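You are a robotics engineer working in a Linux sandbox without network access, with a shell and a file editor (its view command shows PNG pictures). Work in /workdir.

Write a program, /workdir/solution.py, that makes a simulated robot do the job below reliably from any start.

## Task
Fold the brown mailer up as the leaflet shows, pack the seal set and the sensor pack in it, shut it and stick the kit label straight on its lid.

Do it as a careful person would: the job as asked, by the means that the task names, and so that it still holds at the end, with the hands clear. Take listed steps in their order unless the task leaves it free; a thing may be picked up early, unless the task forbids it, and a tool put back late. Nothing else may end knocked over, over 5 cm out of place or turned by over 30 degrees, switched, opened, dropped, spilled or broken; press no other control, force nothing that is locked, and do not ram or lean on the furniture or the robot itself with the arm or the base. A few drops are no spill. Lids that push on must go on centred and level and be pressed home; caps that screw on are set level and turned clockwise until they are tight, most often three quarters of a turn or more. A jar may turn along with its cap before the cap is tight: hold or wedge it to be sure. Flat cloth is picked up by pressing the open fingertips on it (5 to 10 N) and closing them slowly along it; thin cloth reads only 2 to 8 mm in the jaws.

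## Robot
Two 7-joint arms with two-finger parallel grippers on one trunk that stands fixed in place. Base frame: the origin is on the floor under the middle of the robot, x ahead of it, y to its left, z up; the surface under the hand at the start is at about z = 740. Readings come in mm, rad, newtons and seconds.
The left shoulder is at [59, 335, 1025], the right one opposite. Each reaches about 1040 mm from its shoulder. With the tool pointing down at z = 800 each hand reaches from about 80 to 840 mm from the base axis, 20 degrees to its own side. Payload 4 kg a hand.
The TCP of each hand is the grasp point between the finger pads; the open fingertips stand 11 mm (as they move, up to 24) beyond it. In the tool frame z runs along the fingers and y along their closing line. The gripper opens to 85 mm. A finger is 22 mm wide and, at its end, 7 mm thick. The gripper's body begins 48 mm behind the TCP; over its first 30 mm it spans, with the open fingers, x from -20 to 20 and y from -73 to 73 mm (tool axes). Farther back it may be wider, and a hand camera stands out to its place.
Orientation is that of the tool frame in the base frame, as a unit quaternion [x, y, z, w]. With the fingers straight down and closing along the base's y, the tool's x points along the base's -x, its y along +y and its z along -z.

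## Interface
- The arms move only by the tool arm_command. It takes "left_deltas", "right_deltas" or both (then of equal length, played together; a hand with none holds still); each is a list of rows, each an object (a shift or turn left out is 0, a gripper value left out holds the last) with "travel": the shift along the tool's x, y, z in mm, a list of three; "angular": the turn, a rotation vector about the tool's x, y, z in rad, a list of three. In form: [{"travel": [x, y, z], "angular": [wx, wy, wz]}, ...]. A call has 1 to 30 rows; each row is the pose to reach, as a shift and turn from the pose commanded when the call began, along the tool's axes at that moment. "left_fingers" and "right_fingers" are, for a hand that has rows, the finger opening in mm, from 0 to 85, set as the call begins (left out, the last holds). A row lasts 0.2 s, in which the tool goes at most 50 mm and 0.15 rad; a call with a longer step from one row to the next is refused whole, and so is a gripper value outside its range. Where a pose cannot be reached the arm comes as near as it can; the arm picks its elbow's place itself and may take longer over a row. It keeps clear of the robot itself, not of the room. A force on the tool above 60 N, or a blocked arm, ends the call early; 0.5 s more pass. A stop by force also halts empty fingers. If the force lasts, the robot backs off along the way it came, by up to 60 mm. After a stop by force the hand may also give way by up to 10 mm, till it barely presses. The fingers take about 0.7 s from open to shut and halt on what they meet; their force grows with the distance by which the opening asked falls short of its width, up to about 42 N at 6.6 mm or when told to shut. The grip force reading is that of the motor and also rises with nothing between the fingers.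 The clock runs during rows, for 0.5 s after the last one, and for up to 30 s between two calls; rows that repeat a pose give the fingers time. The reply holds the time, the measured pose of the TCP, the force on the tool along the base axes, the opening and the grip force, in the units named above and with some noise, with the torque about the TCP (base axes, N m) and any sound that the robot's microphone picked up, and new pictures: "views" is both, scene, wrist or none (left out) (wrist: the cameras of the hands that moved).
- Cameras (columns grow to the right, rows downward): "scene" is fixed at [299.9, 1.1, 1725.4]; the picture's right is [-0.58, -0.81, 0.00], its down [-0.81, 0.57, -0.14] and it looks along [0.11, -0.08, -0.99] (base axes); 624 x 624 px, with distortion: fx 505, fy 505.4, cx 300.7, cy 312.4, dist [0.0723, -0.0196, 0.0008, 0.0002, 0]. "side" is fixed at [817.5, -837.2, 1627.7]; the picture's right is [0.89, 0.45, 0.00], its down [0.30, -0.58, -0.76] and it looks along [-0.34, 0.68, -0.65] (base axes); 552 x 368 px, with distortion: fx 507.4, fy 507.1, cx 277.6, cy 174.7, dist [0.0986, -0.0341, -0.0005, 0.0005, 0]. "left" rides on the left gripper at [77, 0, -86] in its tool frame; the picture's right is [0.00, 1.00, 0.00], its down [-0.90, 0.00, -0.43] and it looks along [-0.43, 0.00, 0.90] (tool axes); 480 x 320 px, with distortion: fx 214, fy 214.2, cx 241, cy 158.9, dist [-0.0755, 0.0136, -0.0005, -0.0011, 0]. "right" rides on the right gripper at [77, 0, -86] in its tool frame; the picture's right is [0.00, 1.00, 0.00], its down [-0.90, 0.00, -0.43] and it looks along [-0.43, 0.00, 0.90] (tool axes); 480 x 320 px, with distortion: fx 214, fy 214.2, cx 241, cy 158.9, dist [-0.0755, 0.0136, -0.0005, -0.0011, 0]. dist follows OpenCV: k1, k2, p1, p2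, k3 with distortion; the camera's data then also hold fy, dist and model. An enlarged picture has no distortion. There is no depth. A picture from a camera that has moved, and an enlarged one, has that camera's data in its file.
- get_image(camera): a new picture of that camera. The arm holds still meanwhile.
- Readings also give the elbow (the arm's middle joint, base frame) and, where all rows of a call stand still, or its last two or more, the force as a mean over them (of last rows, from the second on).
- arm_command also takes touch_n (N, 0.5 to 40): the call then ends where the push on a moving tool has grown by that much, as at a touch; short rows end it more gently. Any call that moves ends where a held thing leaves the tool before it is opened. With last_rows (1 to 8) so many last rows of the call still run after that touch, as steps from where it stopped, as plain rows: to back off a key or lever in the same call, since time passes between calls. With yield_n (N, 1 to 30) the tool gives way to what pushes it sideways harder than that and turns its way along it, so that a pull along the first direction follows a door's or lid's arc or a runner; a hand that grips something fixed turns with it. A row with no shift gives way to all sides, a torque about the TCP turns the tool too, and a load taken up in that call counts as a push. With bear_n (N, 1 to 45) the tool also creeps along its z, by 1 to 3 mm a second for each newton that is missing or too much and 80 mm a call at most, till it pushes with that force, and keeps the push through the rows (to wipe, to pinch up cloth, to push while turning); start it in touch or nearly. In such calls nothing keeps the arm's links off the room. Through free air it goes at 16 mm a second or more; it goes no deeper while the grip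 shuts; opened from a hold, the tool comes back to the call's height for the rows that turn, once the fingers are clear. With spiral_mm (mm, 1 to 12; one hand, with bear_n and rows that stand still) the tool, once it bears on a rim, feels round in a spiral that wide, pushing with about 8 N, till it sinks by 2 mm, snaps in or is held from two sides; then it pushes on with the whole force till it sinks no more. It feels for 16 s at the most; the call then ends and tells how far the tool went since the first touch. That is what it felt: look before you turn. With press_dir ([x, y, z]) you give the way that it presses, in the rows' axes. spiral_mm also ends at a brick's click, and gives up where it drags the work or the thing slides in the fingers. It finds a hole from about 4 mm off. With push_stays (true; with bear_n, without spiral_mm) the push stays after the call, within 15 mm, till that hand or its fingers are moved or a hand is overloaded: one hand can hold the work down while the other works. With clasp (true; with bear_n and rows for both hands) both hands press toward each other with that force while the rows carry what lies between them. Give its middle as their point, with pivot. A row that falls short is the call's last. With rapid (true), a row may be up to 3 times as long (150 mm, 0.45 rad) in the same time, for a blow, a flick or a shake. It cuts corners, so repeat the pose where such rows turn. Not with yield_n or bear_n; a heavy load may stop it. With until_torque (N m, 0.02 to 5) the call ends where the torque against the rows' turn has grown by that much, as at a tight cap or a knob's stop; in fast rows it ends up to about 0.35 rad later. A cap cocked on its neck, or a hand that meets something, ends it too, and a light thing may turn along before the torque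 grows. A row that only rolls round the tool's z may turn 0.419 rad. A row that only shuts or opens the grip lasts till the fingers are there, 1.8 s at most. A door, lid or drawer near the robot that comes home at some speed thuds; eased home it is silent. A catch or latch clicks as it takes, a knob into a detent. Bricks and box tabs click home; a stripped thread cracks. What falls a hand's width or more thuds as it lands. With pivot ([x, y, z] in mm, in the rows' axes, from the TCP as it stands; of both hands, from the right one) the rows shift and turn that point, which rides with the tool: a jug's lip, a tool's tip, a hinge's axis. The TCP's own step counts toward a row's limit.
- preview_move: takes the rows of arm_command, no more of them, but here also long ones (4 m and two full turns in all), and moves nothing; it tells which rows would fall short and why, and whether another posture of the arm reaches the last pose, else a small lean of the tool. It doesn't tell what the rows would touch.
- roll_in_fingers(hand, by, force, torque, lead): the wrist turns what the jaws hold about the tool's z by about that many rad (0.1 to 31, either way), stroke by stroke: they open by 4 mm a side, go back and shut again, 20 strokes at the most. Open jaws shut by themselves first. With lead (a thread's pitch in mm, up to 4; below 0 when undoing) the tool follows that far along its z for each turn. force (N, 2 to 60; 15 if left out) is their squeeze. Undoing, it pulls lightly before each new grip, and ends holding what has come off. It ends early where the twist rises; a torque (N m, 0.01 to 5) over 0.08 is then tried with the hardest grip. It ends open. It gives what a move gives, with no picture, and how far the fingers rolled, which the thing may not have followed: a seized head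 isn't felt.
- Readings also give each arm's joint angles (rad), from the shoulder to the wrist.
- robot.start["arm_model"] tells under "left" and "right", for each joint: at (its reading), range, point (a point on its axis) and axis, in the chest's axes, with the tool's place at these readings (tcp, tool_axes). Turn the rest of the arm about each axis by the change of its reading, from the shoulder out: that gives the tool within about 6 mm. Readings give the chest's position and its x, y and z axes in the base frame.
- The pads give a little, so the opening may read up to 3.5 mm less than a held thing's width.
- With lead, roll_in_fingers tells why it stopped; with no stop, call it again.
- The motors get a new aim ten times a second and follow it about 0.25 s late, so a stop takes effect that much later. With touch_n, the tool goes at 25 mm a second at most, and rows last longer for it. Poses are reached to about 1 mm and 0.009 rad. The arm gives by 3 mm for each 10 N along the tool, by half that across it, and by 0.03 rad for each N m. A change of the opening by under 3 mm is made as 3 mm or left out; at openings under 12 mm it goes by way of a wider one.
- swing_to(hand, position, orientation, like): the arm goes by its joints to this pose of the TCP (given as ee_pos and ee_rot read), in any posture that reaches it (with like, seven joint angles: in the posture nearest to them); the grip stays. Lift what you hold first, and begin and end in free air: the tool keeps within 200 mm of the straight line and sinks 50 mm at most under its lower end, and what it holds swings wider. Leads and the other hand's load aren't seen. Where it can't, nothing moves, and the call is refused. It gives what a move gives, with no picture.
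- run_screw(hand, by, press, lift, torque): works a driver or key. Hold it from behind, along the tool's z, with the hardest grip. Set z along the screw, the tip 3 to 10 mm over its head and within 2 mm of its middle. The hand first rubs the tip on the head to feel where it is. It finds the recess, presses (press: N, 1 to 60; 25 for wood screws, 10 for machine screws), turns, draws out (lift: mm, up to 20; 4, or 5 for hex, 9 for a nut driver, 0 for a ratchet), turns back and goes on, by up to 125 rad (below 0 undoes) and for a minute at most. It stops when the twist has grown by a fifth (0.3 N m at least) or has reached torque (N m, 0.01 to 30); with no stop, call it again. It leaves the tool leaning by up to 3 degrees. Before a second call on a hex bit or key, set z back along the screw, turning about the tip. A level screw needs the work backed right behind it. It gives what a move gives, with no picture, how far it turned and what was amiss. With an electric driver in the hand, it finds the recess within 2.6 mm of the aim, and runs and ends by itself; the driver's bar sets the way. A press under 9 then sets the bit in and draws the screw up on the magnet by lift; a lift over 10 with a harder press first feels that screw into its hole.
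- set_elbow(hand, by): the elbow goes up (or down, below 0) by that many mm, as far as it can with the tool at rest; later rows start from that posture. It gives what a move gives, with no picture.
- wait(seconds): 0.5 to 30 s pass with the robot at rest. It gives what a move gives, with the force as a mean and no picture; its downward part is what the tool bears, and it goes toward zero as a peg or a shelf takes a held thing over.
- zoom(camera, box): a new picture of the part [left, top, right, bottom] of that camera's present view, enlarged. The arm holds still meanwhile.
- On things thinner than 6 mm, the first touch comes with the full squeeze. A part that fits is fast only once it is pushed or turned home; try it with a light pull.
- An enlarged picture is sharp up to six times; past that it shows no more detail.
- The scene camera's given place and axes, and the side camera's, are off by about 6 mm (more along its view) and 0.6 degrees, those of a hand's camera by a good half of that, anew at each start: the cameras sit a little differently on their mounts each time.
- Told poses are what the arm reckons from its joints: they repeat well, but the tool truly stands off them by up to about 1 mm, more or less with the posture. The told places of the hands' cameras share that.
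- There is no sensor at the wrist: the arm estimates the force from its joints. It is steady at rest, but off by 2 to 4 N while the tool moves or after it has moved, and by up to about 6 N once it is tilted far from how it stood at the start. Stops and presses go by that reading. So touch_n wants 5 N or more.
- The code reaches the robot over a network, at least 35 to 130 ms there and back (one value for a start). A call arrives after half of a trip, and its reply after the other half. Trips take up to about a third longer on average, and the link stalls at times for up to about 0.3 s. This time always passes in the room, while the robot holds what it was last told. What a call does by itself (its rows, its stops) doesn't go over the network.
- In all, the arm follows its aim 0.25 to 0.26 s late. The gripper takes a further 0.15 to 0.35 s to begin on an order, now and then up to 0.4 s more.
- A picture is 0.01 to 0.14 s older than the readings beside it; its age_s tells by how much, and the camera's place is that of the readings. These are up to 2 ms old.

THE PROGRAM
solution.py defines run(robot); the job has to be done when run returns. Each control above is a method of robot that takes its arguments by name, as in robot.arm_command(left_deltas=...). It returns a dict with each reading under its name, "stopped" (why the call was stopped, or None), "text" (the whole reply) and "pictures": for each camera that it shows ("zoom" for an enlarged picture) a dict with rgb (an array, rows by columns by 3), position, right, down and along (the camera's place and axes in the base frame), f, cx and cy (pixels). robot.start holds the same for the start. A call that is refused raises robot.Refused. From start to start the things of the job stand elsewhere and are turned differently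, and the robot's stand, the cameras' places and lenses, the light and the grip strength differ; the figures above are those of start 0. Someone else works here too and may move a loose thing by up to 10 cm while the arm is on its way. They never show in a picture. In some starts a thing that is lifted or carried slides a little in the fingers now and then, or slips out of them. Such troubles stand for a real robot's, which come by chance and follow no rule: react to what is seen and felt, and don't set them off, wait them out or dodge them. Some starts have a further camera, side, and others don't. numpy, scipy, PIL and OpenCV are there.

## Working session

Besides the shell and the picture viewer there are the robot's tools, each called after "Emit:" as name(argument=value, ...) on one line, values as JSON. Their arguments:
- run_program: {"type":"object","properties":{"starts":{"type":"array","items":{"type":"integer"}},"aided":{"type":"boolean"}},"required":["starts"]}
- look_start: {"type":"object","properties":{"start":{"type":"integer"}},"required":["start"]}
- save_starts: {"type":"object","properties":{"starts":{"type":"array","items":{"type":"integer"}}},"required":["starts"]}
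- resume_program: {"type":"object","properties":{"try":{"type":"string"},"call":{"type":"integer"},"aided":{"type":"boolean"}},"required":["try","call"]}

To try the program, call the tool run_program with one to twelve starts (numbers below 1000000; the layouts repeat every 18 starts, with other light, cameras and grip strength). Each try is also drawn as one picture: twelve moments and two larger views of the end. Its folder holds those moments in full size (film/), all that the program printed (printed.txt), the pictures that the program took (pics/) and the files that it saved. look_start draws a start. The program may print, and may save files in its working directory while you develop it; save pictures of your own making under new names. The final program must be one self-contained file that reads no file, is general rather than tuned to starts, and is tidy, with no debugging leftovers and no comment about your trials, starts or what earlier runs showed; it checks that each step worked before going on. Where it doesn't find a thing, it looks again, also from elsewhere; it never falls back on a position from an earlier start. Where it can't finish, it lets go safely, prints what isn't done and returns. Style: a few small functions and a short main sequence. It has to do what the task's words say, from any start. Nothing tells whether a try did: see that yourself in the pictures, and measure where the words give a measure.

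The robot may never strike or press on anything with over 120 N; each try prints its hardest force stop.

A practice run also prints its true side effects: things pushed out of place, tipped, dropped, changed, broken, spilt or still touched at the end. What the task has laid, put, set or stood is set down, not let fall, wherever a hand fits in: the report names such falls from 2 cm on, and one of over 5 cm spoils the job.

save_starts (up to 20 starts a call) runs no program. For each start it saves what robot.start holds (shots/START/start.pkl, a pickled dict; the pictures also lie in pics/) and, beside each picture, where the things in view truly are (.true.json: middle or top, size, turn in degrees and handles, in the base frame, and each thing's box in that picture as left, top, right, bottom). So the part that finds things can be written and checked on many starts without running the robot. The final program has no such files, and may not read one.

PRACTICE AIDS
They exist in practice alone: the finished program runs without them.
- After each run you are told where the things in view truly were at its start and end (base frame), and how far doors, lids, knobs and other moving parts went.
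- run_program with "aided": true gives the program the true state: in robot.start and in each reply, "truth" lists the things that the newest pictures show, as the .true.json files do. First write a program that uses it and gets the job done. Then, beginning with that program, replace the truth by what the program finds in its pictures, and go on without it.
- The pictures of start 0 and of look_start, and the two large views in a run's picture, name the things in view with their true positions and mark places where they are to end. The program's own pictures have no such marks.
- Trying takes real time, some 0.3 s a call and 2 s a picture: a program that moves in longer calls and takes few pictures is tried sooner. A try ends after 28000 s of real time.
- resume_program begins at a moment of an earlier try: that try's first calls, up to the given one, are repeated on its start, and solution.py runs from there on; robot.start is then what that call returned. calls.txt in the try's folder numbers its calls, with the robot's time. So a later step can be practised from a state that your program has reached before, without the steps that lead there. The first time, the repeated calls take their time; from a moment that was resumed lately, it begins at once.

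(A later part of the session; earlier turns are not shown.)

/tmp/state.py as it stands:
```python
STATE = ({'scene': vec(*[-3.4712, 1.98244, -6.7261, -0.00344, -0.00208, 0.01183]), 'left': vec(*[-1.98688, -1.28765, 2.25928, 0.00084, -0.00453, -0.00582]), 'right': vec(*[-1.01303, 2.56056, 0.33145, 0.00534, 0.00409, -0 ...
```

```bash
cd /workdir/dev; ls -la . p; cat mk.sh st.sh
```

```text
.:
total 212
drwxr-xr-x 3 agent agent  4096 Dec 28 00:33 .
drwxr-xr-x 8 agent agent  4096 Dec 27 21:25 ..
-rw-r--r-- 1 agent agent  1296 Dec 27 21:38 c1.py
-rw-r--r-- 1 agent agent  1091 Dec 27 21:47 c2.py
-rw-r--r-- 1 agent agent  1571 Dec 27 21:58 c3.py
-rw-r--r-- 1 agent agent   543 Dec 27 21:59 c4.py
-rw-r--r-- 1 agent agent  5931 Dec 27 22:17 core.py
-rw-r--r-- 1 agent agent  4189 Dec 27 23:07 dbg.py
-rw-r--r-- 1 agent agent  3827 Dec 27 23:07 dry.py
-rw-r--r-- 1 agent agent   760 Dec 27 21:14 e1.py
-rw-r--r-- 1 agent agent  1951 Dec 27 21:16 e2.py
-rw-r--r-- 1 agent agent  1546 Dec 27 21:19 e3.py
-rw-r--r-- 1 agent agent  1319 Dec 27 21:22 e4.py
-rw-r--r-- 1 agent agent  1170 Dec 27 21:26 e5.py
-rw-r--r-- 1 agent agent  1473 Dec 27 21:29 e6.py
-rw-r--r-- 1 agent agent  2857 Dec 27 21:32 e7.py
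-rw-r--r-- 1 agent agent  3400 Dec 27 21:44 f1.py
-rw-r--r-- 1 agent agent 11800 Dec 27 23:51 fold.py
-rw-r--r-- 1 agent agent  5909 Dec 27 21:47 geom.py
-rw-r--r-- 1 agent agent  1355 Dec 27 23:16 kin.py
-rw-r--r-- 1 agent agent  6160 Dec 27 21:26 lib0.py
-rw-r--r-- 1 agent agent   324 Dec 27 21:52 m1.py
-rw-r--r-- 1 agent agent  1274 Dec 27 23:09 m10.py
-rw-r--r-- 1 agent agent   210 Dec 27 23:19 m11.py
-rw-r--r-- 1 agent agent   151 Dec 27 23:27 m12.py
-rw-r--r-- 1 agent agent   656 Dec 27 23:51 m13.py
-rw-r--r-- 1 agent agent   111 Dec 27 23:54 m14.py
-rw-r--r-- 1 agent agent  1106 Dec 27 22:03 m2.py
-rw-r--r-- 1 agent agent   259 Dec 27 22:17 m3.py
-rw-r--r-- 1 agent agent  2090 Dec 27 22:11 m4.py
-rw-r--r-- 1 agent agent   978 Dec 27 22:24 m5.py
-rw-r--r-- 1 agent agent   573 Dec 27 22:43 m6.py
-rw-r--r-- 1 agent agent  1021 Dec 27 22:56 m7.py
-rw-r--r-- 1 agent agent  1012 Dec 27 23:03 m8.py
-rw-r--r-- 1 agent agent   316 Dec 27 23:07 m9.py
-rwxr-xr-x 1 agent agent    44 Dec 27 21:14 mk.sh
-rw-r--r-- 1 agent agent  1672 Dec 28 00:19 off.py
drwxr-xr-x 2 agent agent  4096 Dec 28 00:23 p
-rw-r--r-- 1 agent agent   621 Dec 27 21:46 sheet.py
-rw-r--r-- 1 agent agent  7770 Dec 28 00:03 shut.py
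-rw-r--r-- 1 agent agent  1677 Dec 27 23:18 shut_old.py
-rw-r--r-- 1 agent agent  4625 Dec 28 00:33 spy.py
-rwxr-xr-x 1 agent agent   515 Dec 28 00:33 st.sh
-rw-r--r-- 1 agent agent   323 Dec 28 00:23 t1.py
-rw-r--r-- 1 agent agent  1244 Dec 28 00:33 t2.py

p:
total 52
drwxr-xr-x 2 agent agent  4096 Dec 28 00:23 .
drwxr-xr-x 3 agent agent  4096 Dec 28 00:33 ..
-rw-r--r-- 1 agent agent  2997 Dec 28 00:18 a_core.py
-rw-r--r-- 1 agent agent  3047 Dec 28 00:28 b_shapes.py
-rw-r--r-- 1 agent agent 12330 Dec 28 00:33 c_view.py
-rw-r--r-- 1 agent agent  4875 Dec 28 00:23 d_arms.py
-rw-r--r-- 1 agent agent  9017 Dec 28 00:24 e_room.py
#!/bin/bash
cat "$@" > /workdir/solution.py
#!/bin/bash
# st.sh RUN CALL main.py : build a resumable solution with the saved state
python3 - "$@" <<'P' > /tmp/state.py
import pickle,sys,glob
e,f,folds=pickle.load(open(glob.glob(f'/workdir/runs/{sys.argv[1]}/st{sys.argv[2]}.pkl')[0],'rb'))
print('STATE = ({'+', '.join(f'{k!r}: vec(*{[round(float(x),5) for x in v]})' for k,v in e.items())+'}, '+repr(tuple(round(float(x),1) for x in f))+', '+repr({k:round(float(v),1) for k,v in folds.items()})+')')
P
cd /workdir/dev; ./mk.sh p/*.py spy.py /tmp/state.py $3
```

```bash
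cd /workdir/dev; cat p/a_core.py p/b_shapes.py
```

```text
"""Folds the brown mailer, packs the seal set and the sensor pack, shuts it and sticks the kit label on.

Lengths are in mm and angles in degrees. The mailer's frame has its origin under the middle of
the base panel, u to the right, v toward the lid and z up.
"""
import re

import cv2
import numpy as np
from scipy.ndimage import distance_transform_edt
from scipy.optimize import least_squares
from scipy.spatial.transform import Rotation

TABLE = 740.0
CARD = 2.8
LEFT, RIGHT = -1, 1
NAME = {LEFT: "left", RIGHT: "right"}
U, V, UP = np.eye(3)


class Failed(Exception):
    """A step could not be done."""


# ---------------------------------------------------------------- geometry

def vec(*parts):
    return np.array(parts, float)


def sin(degrees):
    return np.sin(np.radians(degrees))


def cos(degrees):
    return np.cos(np.radians(degrees))


def wrap(degrees, period=360):
    return (degrees + period / 2) % period - period / 2


def turn(axis, degrees):
    return Rotation.from_rotvec(axis * np.radians(degrees)).as_matrix()


def steps(first, last, step):
    return np.linspace(first, last, int(np.ceil(abs(last - first) / step)) + 1)


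def arc(hinge, outward, radius, angle):
    return hinge + radius * (outward * cos(angle) + UP * sin(angle))


def finger_reach(opening):
    """How far the fingertips stand beyond the TCP."""
    return np.sqrt(57.5 ** 2 - (opening / 2 - 5.5) ** 2) - 33


def attitude(side, heading=0, out=0, back=0):
    """Tool axes for a hand that points down. heading turns the camera from the lid's side
    outward; out and back lean the wrist outward and toward the lid."""
    down = np.array([V, U, -UP]).T
    return turn(U, -back) @ turn(V, side * out) @ turn(UP, -side * heading) @ down


def lowest(tool, opening=0):
    """How far the lowest corner of the fingertips is under their middle."""
    return 11 * abs(tool[2, 0]) + (opening / 2 + 7) * abs(tool[2, 1])


class Frame:
    """A frame on the table: x, y and the direction of its u axis."""

    def __init__(self, x, y, yaw=-90):
        self.x, self.y, self.yaw = x, y, yaw
        self.origin = vec(x, y, TABLE)
        self.axes = turn(UP, yaw)

    def world(self, points):
        return self.origin + np.asarray(points, float) @ self.axes.T

    def local(self, points):
        return (np.asarray(points, float) - self.origin) @ self.axes

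    def shifted(self, by, turned=0):
        return Frame(*self.world(by)[:2], self.yaw + turned)

    def distance(self, other):
        return np.hypot(self.x - other.x, self.y - other.y)

    def pose(self, point, tool, opening=0, finger=None):
        """The TCP pose that puts the middle of the fingertips at a point or, with a direction
        given as finger, the inner tip edge of the finger on that side."""
        offset = vec(0, 0, finger_reach(opening))
        if finger is not None:
            offset[1] = np.sign(tool[:, 1] @ finger) * opening / 2
        return self.world(point - tool @ offset), self.axes @ tool


# ---------------------------------------------------------------- shapes of the things

def rectangle(half_width, length, first=0):
    return [(-half_width, first), (half_width, first), (half_width, length), (-half_width, length)]


def slab(outline, bottom, top):
    """The corners of a convex body with an outline in u and v."""
    return np.array([(u, v, z) for u, v in outline for z in (bottom, top)], float)


EAR = [(2, 0), (2, 42.5), (6, 46.5), (38, 46.5), (53, 21), (54.5, 0)]
WING = [(0.5, 0), (6.5, 16), (13, 25), (20.5, 32), (37, 43.5), (45, 47.5), (74.5, 47.5), (92, 0)]
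TUCK = [(-72, 0), (72, 0), (72, 30), (65, 44), (50, 50), (-50, 50), (-65, 44), (-72, 30)]

# name: (parent, direction from the parent, distance of the crease, outline along and from the crease)
PANELS = {"front": ("base", -V, 51.5, rectangle(85, 56)), "back": ("base", V, 51.5, rectangle(85, 57)),
          "lid": ("back", V, 57, rectangle(77, 99.7)), "tuck": ("lid", V, 99.7, TUCK)}
for hand, name in NAME.items():
    PANELS.update({f"{name} front ear": ("front", hand * U, 85, EAR), f"{name} back ear": ("back", hand * U, 85, EAR),
                   f"{name} wing": ("lid", hand * U, 77, WING),
                   f"{name} outer": ("base", hand * U, 88, rectangle(52.5, 57)),
                   f"{name} top": (f"{name} outer", V, 57, rectangle(48, 7)),
                   f"{name} inner": (f"{name} top", V, 7, [(-48, 0), (48, 0), (45.5, 54.5), (-45.5, 54.5)])})


def mailer_shape(folds):
    """The mailer's panels as convex bodies, with its creases folded by these angles."""
    placed = {"base": (UP * CARD / 2, np.eye(3))}
    bodies = [slab(rectangle(88, 51.5, -51.5), 0, CARD)]
    for name, (parent, outward, distance, outline) in PANELS.items():
        origin, axes = placed[parent]
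        c, s = cos(folds.get(name, 0)), sin(folds.get(name, 0))
        origin = origin + axes @ outward * distance
        axes = axes @ np.array([abs(outward[[1, 0, 2]]), c * outward + s * UP, c * UP - s * outward]).T
        placed[name] = origin, axes
        bodies.append(origin + slab(outline, -CARD / 2, CARD / 2) @ axes.T)
    return bodies


class Thing:
    """A thing to find: its colour, the least part of it that shows this colour, what is seen round
    it, and convex bodies. The first is the thing itself, long along v; the others are joined to it."""

    def __init__(self, name, kind, fill, grounds, *bodies):
        self.name, self.kind, self.fill, self.grounds, self.bodies = name, kind, fill, grounds, bodies
        self.width = np.ptp(bodies[0][:, 0])
        self.top = bodies[0][:, 2].max()


SEAL_SET = Thing("seal set", "blue", 0.15, ("table", "card"), slab(rectangle(25, 35, -35), 0, 16))
SENSOR_PACK = Thing("sensor pack", "yellow", 0.15, ("table", "card"), slab(rectangle(20, 40, -40), 0, 17))
LABEL = Thing("kit label", "white", 0.65, ("table",), slab(rectangle(26, 36, -36), 75, 75),
              slab(rectangle(33, 70, 3.5), 74, 74), slab(rectangle(29, 155, 80), 74, 100))
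DISPENSER = slab(rectangle(45, 170, -38), 0, 0)
```

```bash
cd /workdir/dev; cat p/c_view.py
```

```text
# ---------------------------------------------------------------- seeing

def ramp(value, zero, one):
    return np.clip((value - zero) / (one - zero), 0, 1)


def sort_colours(rgb):
    """How much each pixel looks like each kind of surface, judged against the table's green."""
    red, green, blue = cv2.split(np.log(cv2.GaussianBlur(rgb.astype(np.float32), (0, 0), 0.7) + 3))
    table = (red - green < -0.12) & (blue - green < 0.05) & (green > 3.7)
    if not table.any():
        raise Failed("the table is not in view")
    warm, cool, light = (tone - np.median(tone[table]) for tone in (red - green, blue - green, green))
    return {"table": ramp(warm, 0.22, 0.1) * ramp(abs(cool), 0.25, 0.12) * ramp(light, -0.75, -0.5),
            "card": ramp(warm - cool, 0.27, 0.45) * ramp(cool, -0.6, -0.42) * ramp(light, -1.6, -1.3),
            "blue": ramp(cool - warm, 0.15, 0.45),
            "yellow": ramp(cool, -0.35, -0.6),
            "white": ramp(warm, 0.08, 0.16) * ramp(warm - cool, 0.45, 0.3) * ramp(light, 0.1, 0.35)}


class View:
    """A picture laid out flat, as seen from above, on a level square of this radius about a point."""

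    def __init__(self, picture, eye, axes, centre, radius, cell):
        self.eye, self.axes, self.level, self.cell = eye, axes, centre[2], cell
        ticks = np.arange(-radius, radius, cell)
        self.corner = centre[:2] - radius
        grid = centre + np.dstack([*np.meshgrid(ticks, ticks), np.zeros((len(ticks),) * 2)])
        rays = ((grid - eye) @ axes).reshape(-1, 3)
        x, y = rays[:, :2].T / np.maximum(rays[:, 2], 1)
        k1, k2, p1, p2, k3 = picture.get("dist", np.zeros(5))
        r2 = np.minimum(x * x + y * y, 3)
        bend = 1 + r2 * (k1 + r2 * (k2 + r2 * k3))
        column = picture["cx"] + picture["f"] * (x * bend + 2 * p1 * x * y + p2 * (r2 + 2 * x * x))
        row = picture["cy"] + picture.get("fy", picture["f"]) * (y * bend + 2 * p2 * x * y + p1 * (r2 + 2 * y * y))
        maps = [m.reshape(grid.shape[:2]).astype(np.float32) for m in (column, row)]
        self.seen = {kind: cv2.remap(share, *maps, cv2.INTER_LINEAR)
                     for kind, share in sort_colours(picture["rgb"]).items()}

    def contrast(self, kind):
        """Positive on that kind of surface, negative on what it may lie on and zero on the rest."""
        return self.seen[kind] - self.seen["table"] - (kind != "card") * self.seen["card"]

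    def outlines(self, frame, bodies):
        """The outline of each convex body in the view, in x and y."""
        for body in bodies:
            rays = frame.world(body) - self.eye
            flat = self.eye[:2] + rays[:, :2] * (self.level - self.eye[2]) / rays[:, 2:]
            yield flat[cv2.convexHull(flat.astype(np.float32), returnPoints=False)[:, 0]]

    def paint(self, frame, bodies):
        mask = np.zeros_like(self.seen["table"])
        for outline in self.outlines(frame, bodies):
            cv2.fillConvexPoly(mask, np.int32((outline - self.corner) / self.cell * 16), 1, shift=4)
        return mask

    def cover(self, frame, bodies, margin):
        return distance_transform_edt(self.paint(frame, bodies) == 0) * self.cell <= margin

    def share(self, kind, frame, bodies):
        """The part of a thing's outline that is filled with that kind of surface."""
        mask = self.paint(frame, bodies)
        return (self.seen[kind] * mask).sum() / max(mask.sum(), 1)

    def search(self, kind, bodies, yaws):
        """Where in the view a thing stands out best from a rim round it."""
        middle = self.corner + len(self.seen["table"]) * self.cell / 2
        shrink = lambda image: cv2.resize(image, None, fx=1 / 2, fy=1 / 2, interpolation=cv2.INTER_AREA)
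        contrast, best = shrink(self.contrast(kind)), (-np.inf, None)
        for yaw in yaws:
            inside = self.paint(Frame(*middle, yaw), bodies)
            wider = cv2.dilate(inside, cv2.getStructuringElement(cv2.MORPH_ELLIPSE, (int(10 / self.cell) * 2 + 1,) * 2))
            pattern = shrink(2 * inside - wider)
            x, y, width, height = cv2.boundingRect(np.uint8(pattern != 0))
            _, score, _, at = cv2.minMaxLoc(cv2.matchTemplate(contrast, pattern[y:y + height, x:x + width], cv2.TM_CCORR))
            if score > best[0]:
                best = score, Frame(*(middle + (vec(*at) - (x, y)) * 2 * self.cell), yaw)
        return best[1]

    def edges(self, kind, frame, bodies, within):
        """Points near a thing's outline at which its surface borders on the background."""
        contrast, near = self.contrast(kind), np.ones((int(3 / self.cell) * 2 + 3,) * 2)
        inside = np.uint8(contrast > 0.05)
        border = (inside > cv2.erode(inside, np.ones((2, 2)))) | (inside < cv2.dilate(inside, np.ones((2, 2))))
        border &= (cv2.dilate(contrast, near) > 0.6) & (cv2.erode(contrast, near) < -0.6)
        points = self.corner + (np.argwhere(border)[:, ::-1] - 0.5) * self.cell
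        points = points[::len(points) // 600 + 1]
        return points[abs(self.gaps(points, frame, bodies)) < within]

    def gaps(self, points, frame, bodies):
        """How far each point lies outside a thing's outline."""
        gaps = []
        for outline in self.outlines(frame, bodies):
            normals = (np.roll(outline, -1, 0) - outline) @ [[0, -1], [1, 0]]
            normals /= np.linalg.norm(normals, axis=1, keepdims=True) + 1e-9
            gaps.append((points @ normals.T - (outline * normals).sum(1)).max(1))
        return np.min(gaps, 0)


def solve(misses, spreads):
    """The small changes, each about as wide as its spread, that best explain the misses (mm)."""
    changes = np.zeros(len(spreads))
    for tolerance in (4, 1):
        def residuals(trial):
            miss = misses(trial * spreads) / tolerance
            return np.r_[0.5 * np.sign(miss) * np.sqrt(np.log1p(miss ** 2)), trial]
        changes = least_squares(residuals, changes, ftol=1e-4, max_nfev=12).x
    return changes * spreads


def fit(views, kind, frame, shape, count=0):
    """Lays a thing's outline on the edges seen. shape gives its bodies for count changes of angle."""
    edges = [view.edges(kind, frame, shape(np.zeros(count)), 10) for view in views]

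    def misses(changes):
        moved, bodies = frame.shifted(changes[:3] * (1, 1, 0), changes[2]), shape(changes[3:])
        return np.concatenate([view.gaps(points, moved, bodies) for view, points in zip(views, edges)])
    changes = solve(misses, np.r_[10, 10, 5, [5] * count])
    return frame.shifted(changes[:3] * (1, 1, 0), changes[2]), changes[3:]


class Eyes:
    """Takes pictures, knowing how each camera sits off its given place."""

    def __init__(self, robot):
        self.robot = robot
        self.errors = {camera: np.zeros(6) for camera in ("scene", *NAME.values())}

    def mount(self, picture, error):
        axes = np.array([picture[axis] for axis in ("right", "down", "along")]).T
        return picture["position"] + axes @ error[:3], axes @ Rotation.from_rotvec(error[3:6]).as_matrix()

    def take(self, camera, centre=None, radius=None):
        """A picture; the scene camera's is enlarged if a part of the table is named."""
        if camera != "scene" or centre is None:
            return dict(self.robot.get_image(camera=camera)["pictures"][camera], camera=camera)
        whole = self.robot.start["pictures"]["scene"]
        eye, axes = self.mount(whole, self.errors[camera])
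        right, down, along = (centre - eye) @ axes
        corners = (vec(right, down) + [[-radius], [radius]]) * whole["f"] / along + (whole["cx"], whole["cy"])
        box = np.clip(corners, 0, whole["rgb"].shape[1::-1]).astype(int).ravel().tolist()
        if min(box[2] - box[0], box[3] - box[1]) < 20:
            return self.take(camera)
        return dict(self.robot.zoom(camera=camera, box=box)["pictures"]["zoom"], camera=camera)

    def lay(self, picture, centre, radius):
        return View(picture, *self.mount(picture, self.errors[picture["camera"]]), centre, radius, radius / 260)

    def look(self, camera, centre, radius):
        return self.lay(self.take(camera, centre, radius), centre, radius)

    def calibrate(self, pictures, box):
        """Learns the cameras' errors from pictures of the flat mailer taken from several sides."""
        blank, cameras = mailer_shape({}), list(self.errors)
        views = [self.lay(picture, box.world(60 * V), 260) for picture in pictures]
        edges = [view.edges("card", fit([view], "card", box, lambda _: blank)[0], blank, 5) for view in views]

        def misses(changes):
            frame, found = box.shifted(changes[:3] * (1, 1, 0), changes[2]), []
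            for picture, view, points in zip(pictures, views, edges):
                error = changes[3:].reshape(3, 7)[cameras.index(picture["camera"])]
                eye, axes = self.mount(picture, error)
                rays = (np.c_[points, [TABLE] * len(points)] - view.eye) @ view.axes @ axes.T
                flat = eye[:2] + rays[:, :2] * (TABLE - eye[2]) / rays[:, 2:]
                found.append(view.gaps(flat, frame, blank) - error[6])
            return np.concatenate(found)
        hand = [2.5] * 3 + [0.004] * 3 + [0.5]
        changes = solve(misses, np.r_[20, 20, 3, 6, 6, 12, [0.008] * 3, 0.5, hand, hand])
        self.errors = dict(zip(cameras, changes[3:].reshape(3, 7)[:, :6]))

    def find(self, thing, pictures, near, radius):
        """Where a pack or the label is, by the picture that shows it best, or None."""
        found, level = [(0, None)], thing.top * UP
        for picture in pictures:
            place = self.lay(picture, near.world(level), radius).search(thing.kind, thing.bodies, range(-175, 0, 5))
            view = self.lay(picture, place.world(level), 130)
            place = fit([view], thing.kind, place, lambda _: thing.bodies[:2])[0]
            rim = view.cover(place, thing.bodies[:1], 12) & ~view.cover(place, thing.bodies, 4)
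            ground = sum(view.seen[kind][rim].mean() for kind in thing.grounds)
            if view.share(thing.kind, place, thing.bodies) > thing.fill and ground > thing.fill + 0.1:
                x, y = (view.edges(thing.kind, place, thing.bodies[:1], 2.5) - place.origin[:2]).T
                found.append((len(np.unique(np.degrees(np.arctan2(y, x)) // 10)) / 36, place))
        outline_seen, place = max(found, key=lambda one: one[0])
        return place if outline_seen > 0.3 else None


class Mailer:
    """What is known of the mailer: its frame and the angles of its creases."""

    def __init__(self, eyes, frame):
        self.eyes, self.frame, self.folds = eyes, frame, {}

    def expect(self, angle, *creases):
        self.folds.update(dict.fromkeys(creases, angle))

    def scan(self, views, crease):
        """The angle of a crease at which the outline covers most card and least table."""
        def score(angle):
            bodies = mailer_shape({**self.folds, crease: angle})
            covered = sum((view.paint(self.frame, bodies) * view.contrast("card")).sum() for view in views)
            return covered - 3 * abs(angle - self.folds.get(crease, 0))
        self.folds[crease] = max(range(0, 125, 5), key=score)

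    def look(self, *doubtful, hands=()):
        """Finds the mailer anew, and the angles of the doubtful creases. Returns its frame."""
        for _ in range(3):
            before, centre = self.frame, self.frame.world(45 * V)
            pictures = [self.eyes.take(camera, centre, 260) for camera in ["scene"] + [NAME[side] for side in hands]]
            wide, views = self.eyes.lay(pictures[0], centre, 390), [self.eyes.lay(one, centre, 260) for one in pictures]
            for _ in range(1 + bool(doubtful)):
                self.frame = wide.search("card", mailer_shape(self.folds), before.yaw + steps(-45, 45, 3))
                for crease in doubtful:
                    self.scan(views, crease)
            if self.frame.distance(before) < 40:
                break
        loose = sorted({*doubtful} | {"front", "back", "lid"} & {*self.folds})
        refolded = lambda by: {**self.folds, **{crease: self.folds[crease] + b for crease, b in zip(loose, by)}}
        self.frame, by = fit(views, "card", self.frame, lambda by: mailer_shape(refolded(by)), len(loose))
        self.folds = refolded(by)
        return self.frame
```

```bash
cd /workdir/dev; cat p/d_arms.py p/e_room.py
```

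```text
# ---------------------------------------------------------------- moving

class Arms:
    """Moves both hands through absolute poses, each a position and the tool's axes."""

    def __init__(self, robot):
        self.robot, self.reply, self.clicked = robot, robot.start, False
        self.aim = {side: self.pose(side) for side in NAME}

    def read(self, side, what):
        return np.array(self.reply[f"{NAME[side]}_{what}"], float)

    def pose(self, side):
        return self.read(side, "ee_pos"), Rotation.from_quat(self.read(side, "ee_rot")).as_matrix()

    def tip(self, side, finger=None):
        """The middle of the fingertips, or the inner tip edge of the finger in that direction."""
        position, axes = self.pose(side)
        opening = max(float(self.read(side, "grip_width")), 0)
        across = 0 if finger is None else np.sign(axes[:, 1] @ finger) * opening / 2
        return position + axes @ vec(0, across, finger_reach(opening))

    def rows(self, side, poses, step):
        rows, (p0, r0) = [], self.aim[side]
        for p, r in poses if isinstance(poses, list) else [poses]:
            swing = Rotation.from_matrix(r0.T @ r).as_rotvec()
            count = int(np.ceil(max(np.linalg.norm(p - p0) / step, np.linalg.norm(swing) / 0.13, 1e-6)))
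            for share in np.arange(1, count + 1) / count:
                rows.append((p0 + share * (p - p0), r0 @ Rotation.from_rotvec(share * swing).as_matrix()))
            p0, r0 = p, r
        return rows

    def deltas(self, side, rows):
        p0, r0 = self.aim[side]
        return [{"travel": (r0.T @ (p - p0)).tolist(), "angular": Rotation.from_matrix(r0.T @ r).as_rotvec().tolist()}
                for p, r in rows]

    def move(self, paths, step=35, fingers=None, carrying=False, **options):
        """Plays {side: pose or list of poses}, with fingers as {side: opening}. False if it ended
        early. Unless it is carrying something, card that slips from the jaws doesn't end it."""
        rows = {side: self.rows(side, poses, step) for side, poses in paths.items()}
        count = max(map(len, rows.values()))
        rows = {side: path + path[-1:] * (count - len(path)) for side, path in rows.items()}
        call = {NAME[side] + "_deltas": self.deltas(side, path[:30]) for side, path in rows.items()}
        call.update({NAME[side] + "_fingers": float(opening) for side, opening in (fingers or {}).items()})
        self.reply = self.robot.arm_command(**call, **options)
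        self.clicked |= "click" in self.reply["text"]
        short = self.reply["stopped"] or "out of reach" in self.reply["text"]
        for side, path in rows.items():
            self.aim[side] = self.pose(side) if short or "bear_n" in options else path[:30][-1]
        slipped = re.search(r"in row (\d+).*held thing left", self.reply["text"])
        if slipped and not carrying:
            done = min(int(slipped[1]), count - 1)
        elif short or count <= 30:
            return not short
        else:
            done = 30
        return self.move({side: path[done:] for side, path in rows.items()}, step, None, carrying, **options)

    def grip(self, side, opening, rows=5):
        """Sets the jaws with the hand at rest; returns the width that they come to."""
        self.move({side: [self.aim[side]] * rows}, fingers={side: opening})
        return float(self.read(side, "grip_width"))

    def bear(self, side, force):
        """Presses straight down and stays so."""
        down = self.aim[side][1].T @ -UP
        self.move({side: [self.aim[side]] * 8}, bear_n=force, push_stays=True, press_dir=down.tolist())

    def rise(self, side, by):
        position, axes = self.aim[side]
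        self.move({side: (position + by * UP, axes)})

    def swing(self, side, pose):
        """Goes to a pose in the posture that leaves the wrist most room."""
        self.reply = self.robot.swing_to(hand=NAME[side], position=pose[0].tolist(), like=[0, 0.4, 0, 1.7, 0, 1.1, 0],
                                         orientation=Rotation.from_matrix(pose[1]).as_quat().tolist())
        self.aim[side] = self.pose(side)


def spare_reach(pose):
    """How far the left wrist is, for a pose, from being too near to its shoulder or too far."""
    distance = np.linalg.norm(pose[0] - 310 * pose[1][:, 2] - (59, 335, 1025))
    return min(distance - 250, 730 - distance)


def parked(box, side):
    return box.pose(vec(side * 260, 0, 200), attitude(side, 0, 20))


def park(arms, box, *sides):
    """Takes hands, or both, out of the way beside the mailer, where their cameras see it."""
    arms.move({side: parked(box, side) for side in sides or NAME})


def insist(what, step, *arguments, tries=4):
    """Repeats a step until it tells that it has worked."""
    for _ in range(tries):
        if step(*arguments):
            return
    raise Failed(f"could not {what}")


# ---------------------------------------------------------------- making room

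MIDDLE = Frame(480, 0)


def get_ready(arms):
    """Both hands high beside the work, with their cameras looking back at it."""
    ready = {side: MIDDLE.pose(vec(side * 290, -30, 290), attitude(side)) for side in NAME}
    arms.move({side: (ready[side][0], arms.aim[side][1]) for side in NAME}, fingers={LEFT: 0, RIGHT: 0})
    for side in NAME:
        arms.swing(side, ready[side])


def find_blank(eyes, picture):
    view, blank = eyes.lay(picture, MIDDLE.origin, 650), mailer_shape({})
    box = fit([view], "card", view.search("card", blank, range(0, 360, 5)), lambda _: blank)[0]
    return box if view.share("card", box, blank) > 0.4 and view.share("table", box, blank) < 0.1 else None


def survey(arms, eyes):
    """Looks from three places, calibrates the cameras and returns the mailer and the pictures."""
    for _ in range(3):
        pictures = []
        for u, heading in ((170, 90), (250, 45), (330, 0)):
            arms.move({side: MIDDLE.pose(vec(side * u, -30, 250), attitude(side, heading)) for side in NAME})
            arms.move(arms.aim)
            pictures += [eyes.take(camera) for camera in eyes.errors]
        first, box = find_blank(eyes, pictures[0]), find_blank(eyes, pictures[-3])
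        if box and (first is None or first.distance(box) < 4):
            close = [picture for picture in pictures if picture["camera"] != "scene"]
            eyes.calibrate(close + [eyes.take("scene", box.world(60 * V), 260)], box)
            return Mailer(eyes, box), pictures
    raise Failed("could not find the mailer")


def look_around(arms, eyes, thing, side):
    """Finds a thing wherever it is, looking from one place after another."""
    for u, v in ((330, -30), (450, 80), (450, -130), (200, 60)):
        arms.move({side: [MIDDLE.pose(vec(side * u, v, 280), attitude(side, 30))] * 2})
        place = eyes.find(thing, [eyes.take("scene"), eyes.take(NAME[side])], MIDDLE, 650)
        if place:
            return place
    raise Failed(f"could not find the {thing.name}")


class Table:
    """A map of what is not free table. The mailer and the packs, which will be moved, are left out."""

    def __init__(self, eyes, pictures, movable, label):
        views = [eyes.lay(picture, MIDDLE.origin, 650) for picture in pictures]
        self.view = views[0]
        self.view.eye = MIDDLE.world(1e6 * UP)
        free = np.max([view.seen["table"] for view in views] + [self.view.cover(*one, 15) for one in movable], 0)
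        self.taken = cv2.morphologyEx(np.float32(free < 0.5), cv2.MORPH_OPEN, np.ones((5, 5)))
        self.take(label, [DISPENSER])

    def take(self, frame, bodies, margin=0):
        self.taken = np.maximum(self.taken, self.view.cover(frame, bodies, margin))

    def room(self, outlines, cost):
        """The cheapest place, square to the robot, at which these outlines lie on free table."""
        needed = self.view.paint(MIDDLE, [slab(outline, 0, 0) for outline in outlines])
        blocked = cv2.filter2D(self.taken, -1, needed) * self.view.cell ** 2
        x, y = (first + index * self.view.cell for first, index in zip(self.view.corner, np.indices(needed.shape)[::-1]))
        best = np.argmin(blocked / 4 + cost(x, y))
        return Frame(x.flat[best], y.flat[best])


def plan_places(table):
    """Where the mailer is to lie for each part of the job."""
    def near(x_best, y_best, x_least):
        return lambda x, y: np.hypot(x - x_best, y - y_best) + 3 * np.maximum(x_least(abs(y)) - x, 0)
    blank = [rectangle(225, 62, -62), rectangle(140, 200, -62)]
    sides = table.room([rectangle(290, 90, -62), rectangle(130, 160)], near(415, 0, lambda y: 390 + 0.7 * y))
    lid = table.room([rectangle(230, 70, -62), rectangle(130, 180)], near(435, 0, lambda y: 410 + 0.5 * y))
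    flat = near(sides.x, sides.y, lambda y: 0)
    return {"turn": table.room([rectangle(160, 290, -170), rectangle(230, 220, -100)], flat),
            "front": table.room(blank + [rectangle(140, 0, -145), rectangle(85, 272)], flat),
            "back": table.room(blank + [rectangle(85, 290)], flat), "sides": sides, "lid": lid}


def drag(arms, mailer, goal):
    """Slides the mailer to a place with the fingertips of both hands, stroke by stroke."""
    pivot, spread = (0 * V, 125) if mailer.folds else (60 * V, 72)
    for _ in range(14):
        box = mailer.look()
        by = wrap(goal.yaw - box.yaw)
        if box.distance(goal) < 9 and abs(by) < 3:
            return
        by, shift = np.clip(1.2 * by, -60, 60), 1.15 * (goal.world(pivot) - box.world(pivot))
        heading = box.yaw + by / 2 if mailer.folds else -90

        def hands(share, z):
            frame = Frame(*(box.world(pivot) + min(1.5 * share, 1) * shift)[:2], heading + by * (share - 0.5))
            tools = {side: attitude(side, 0, 20) for side in NAME}
            return {side: frame.pose(vec(side * spread, 0, z + lowest(tools[side])), tools[side]) for side in NAME}

        def follow(*moments, **options):
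            arms.move({side: [hands(*moment)[side] for moment in moments] for side in NAME}, **options)
        follow((0, 130), (0, 30), fingers={LEFT: 0, RIGHT: 0})
        if mailer.look().distance(box) < 15:
            follow((0, 10), (0, 4), (0, -1), (0, -5), *[(share, -5) for share in steps(0, 1, 0.08)], (1, 0), (1, 5), step=12)
            mailer.frame = Frame(*(box.world(pivot) + 0.8 * shift)[:2], box.yaw + 0.8 * by).shifted(-pivot)
        arms.move({side: (arms.aim[side][0] + 120 * UP, arms.aim[side][1]) for side in NAME})
        park(arms, Frame(440, np.clip(mailer.frame.y, -60, 60)).shifted(0 * V))
    raise Failed("could not bring the mailer to its place")


def hand_side(place):
    """Of a pack's two frames, the one that suits the left wrist."""
    return Frame(place.x, place.y, wrap(place.yaw + 60, 180) - 60)


def pick(arms, eyes, pack, place, lean, depth, floor=0):
    """Grips a pack across its width with the left hand, with the fingertips at this height.
    Returns where it lay, or None if it wasn't caught."""
    tool = attitude(LEFT, 0, 0, lean)
    at = lambda z: hand_side(place).pose(vec(0, 0, floor + z), tool, pack.width)
    arms.move({LEFT: [at(150), at(75), at(75)]}, fingers={LEFT: pack.width + 25})
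    found = eyes.find(pack, [eyes.take("left")], place, 130)
    if found is None or found.distance(place) > 25 or abs(wrap(found.yaw - place.yaw, 180)) > 15:
        arms.move({LEFT: at(150)})
        return None
    place = Frame(found.x, found.y, hand_side(place).yaw + wrap(found.yaw - place.yaw, 180))
    at = lambda z: place.pose(vec(0, 0, floor + z), tool, pack.width)
    arms.move({LEFT: at(32)}, step=20)
    if arms.move({LEFT: at(depth)}, step=5, touch_n=12) and abs(arms.grip(LEFT, pack.width - 5, 6) - pack.width + 1) < 3:
        return place
    arms.grip(LEFT, pack.width + 25)
    arms.move({LEFT: at(150)})
    return None


def set_aside(arms, eyes, pack, spot):
    """Moves a pack, just above the table, to a spot beside the work and turns it square."""
    place = hand_side(look_around(arms, eyes, pack, LEFT))
    if place.distance(spot) < 25 and abs(wrap(place.yaw - spot.yaw, 180)) < 15:
        return True
    reach = lambda frame, lean: spare_reach(frame.pose(10 * UP, attitude(LEFT, 0, 0, lean)))
    lean = max((0, -12, 12, -24, 24), key=lambda lean: min(reach(place, lean), reach(spot, lean), 60))
    tool = attitude(LEFT, 0, 0, lean)
    depth = 4 + 11 * abs(sin(lean))
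    place = pick(arms, eyes, pack, place, lean, depth)
    if place:
        at = lambda frame, z: frame.pose(vec(0, 0, depth + z), tool, pack.width)
        held = arms.move({LEFT: [at(place, 21), at(spot, 21), at(spot, 5), at(spot, 0)]}, step=22, carrying=True)
        arms.grip(LEFT, pack.width + 20, 4)
        arms.rise(LEFT, 130)
        return held
    return False


def make_room(arms, eyes):
    """Plans where to work and moves the packs out of the way. Returns the mailer and the places."""
    mailer, pictures = survey(arms, eyes)
    find = lambda thing, side: eyes.find(thing, pictures[-6:], MIDDLE, 650) or look_around(arms, eyes, thing, side)
    packs = {pack: find(pack, LEFT) for pack in (SEAL_SET, SENSOR_PACK)}
    box, blank = mailer.look(), mailer_shape({})
    table = Table(eyes, pictures, [(box, blank)] + [(packs[pack], pack.bodies) for pack in packs], find(LABEL, RIGHT))
    places = plan_places(table)
    if abs(wrap(box.yaw + 90)) < 50:
        del places["turn"]
    for place in (box, *places.values()):
        table.take(place, [slab(rectangle(215, 260, -110), 0, 0)], 15)
    for pack, other in ((SEAL_SET, SENSOR_PACK), (SENSOR_PACK, SEAL_SET)):
        spare = table.taken
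        table.take(packs[other], other.bodies)
        packs[pack] = table.room([rectangle(62, 60, -60)], lambda x, y: np.hypot(x - 540, y - places["sides"].y - 300))
        table.taken = spare
        insist(f"set the {pack.name} aside", set_aside, arms, eyes, pack, packs[pack])
    return mailer, places
```

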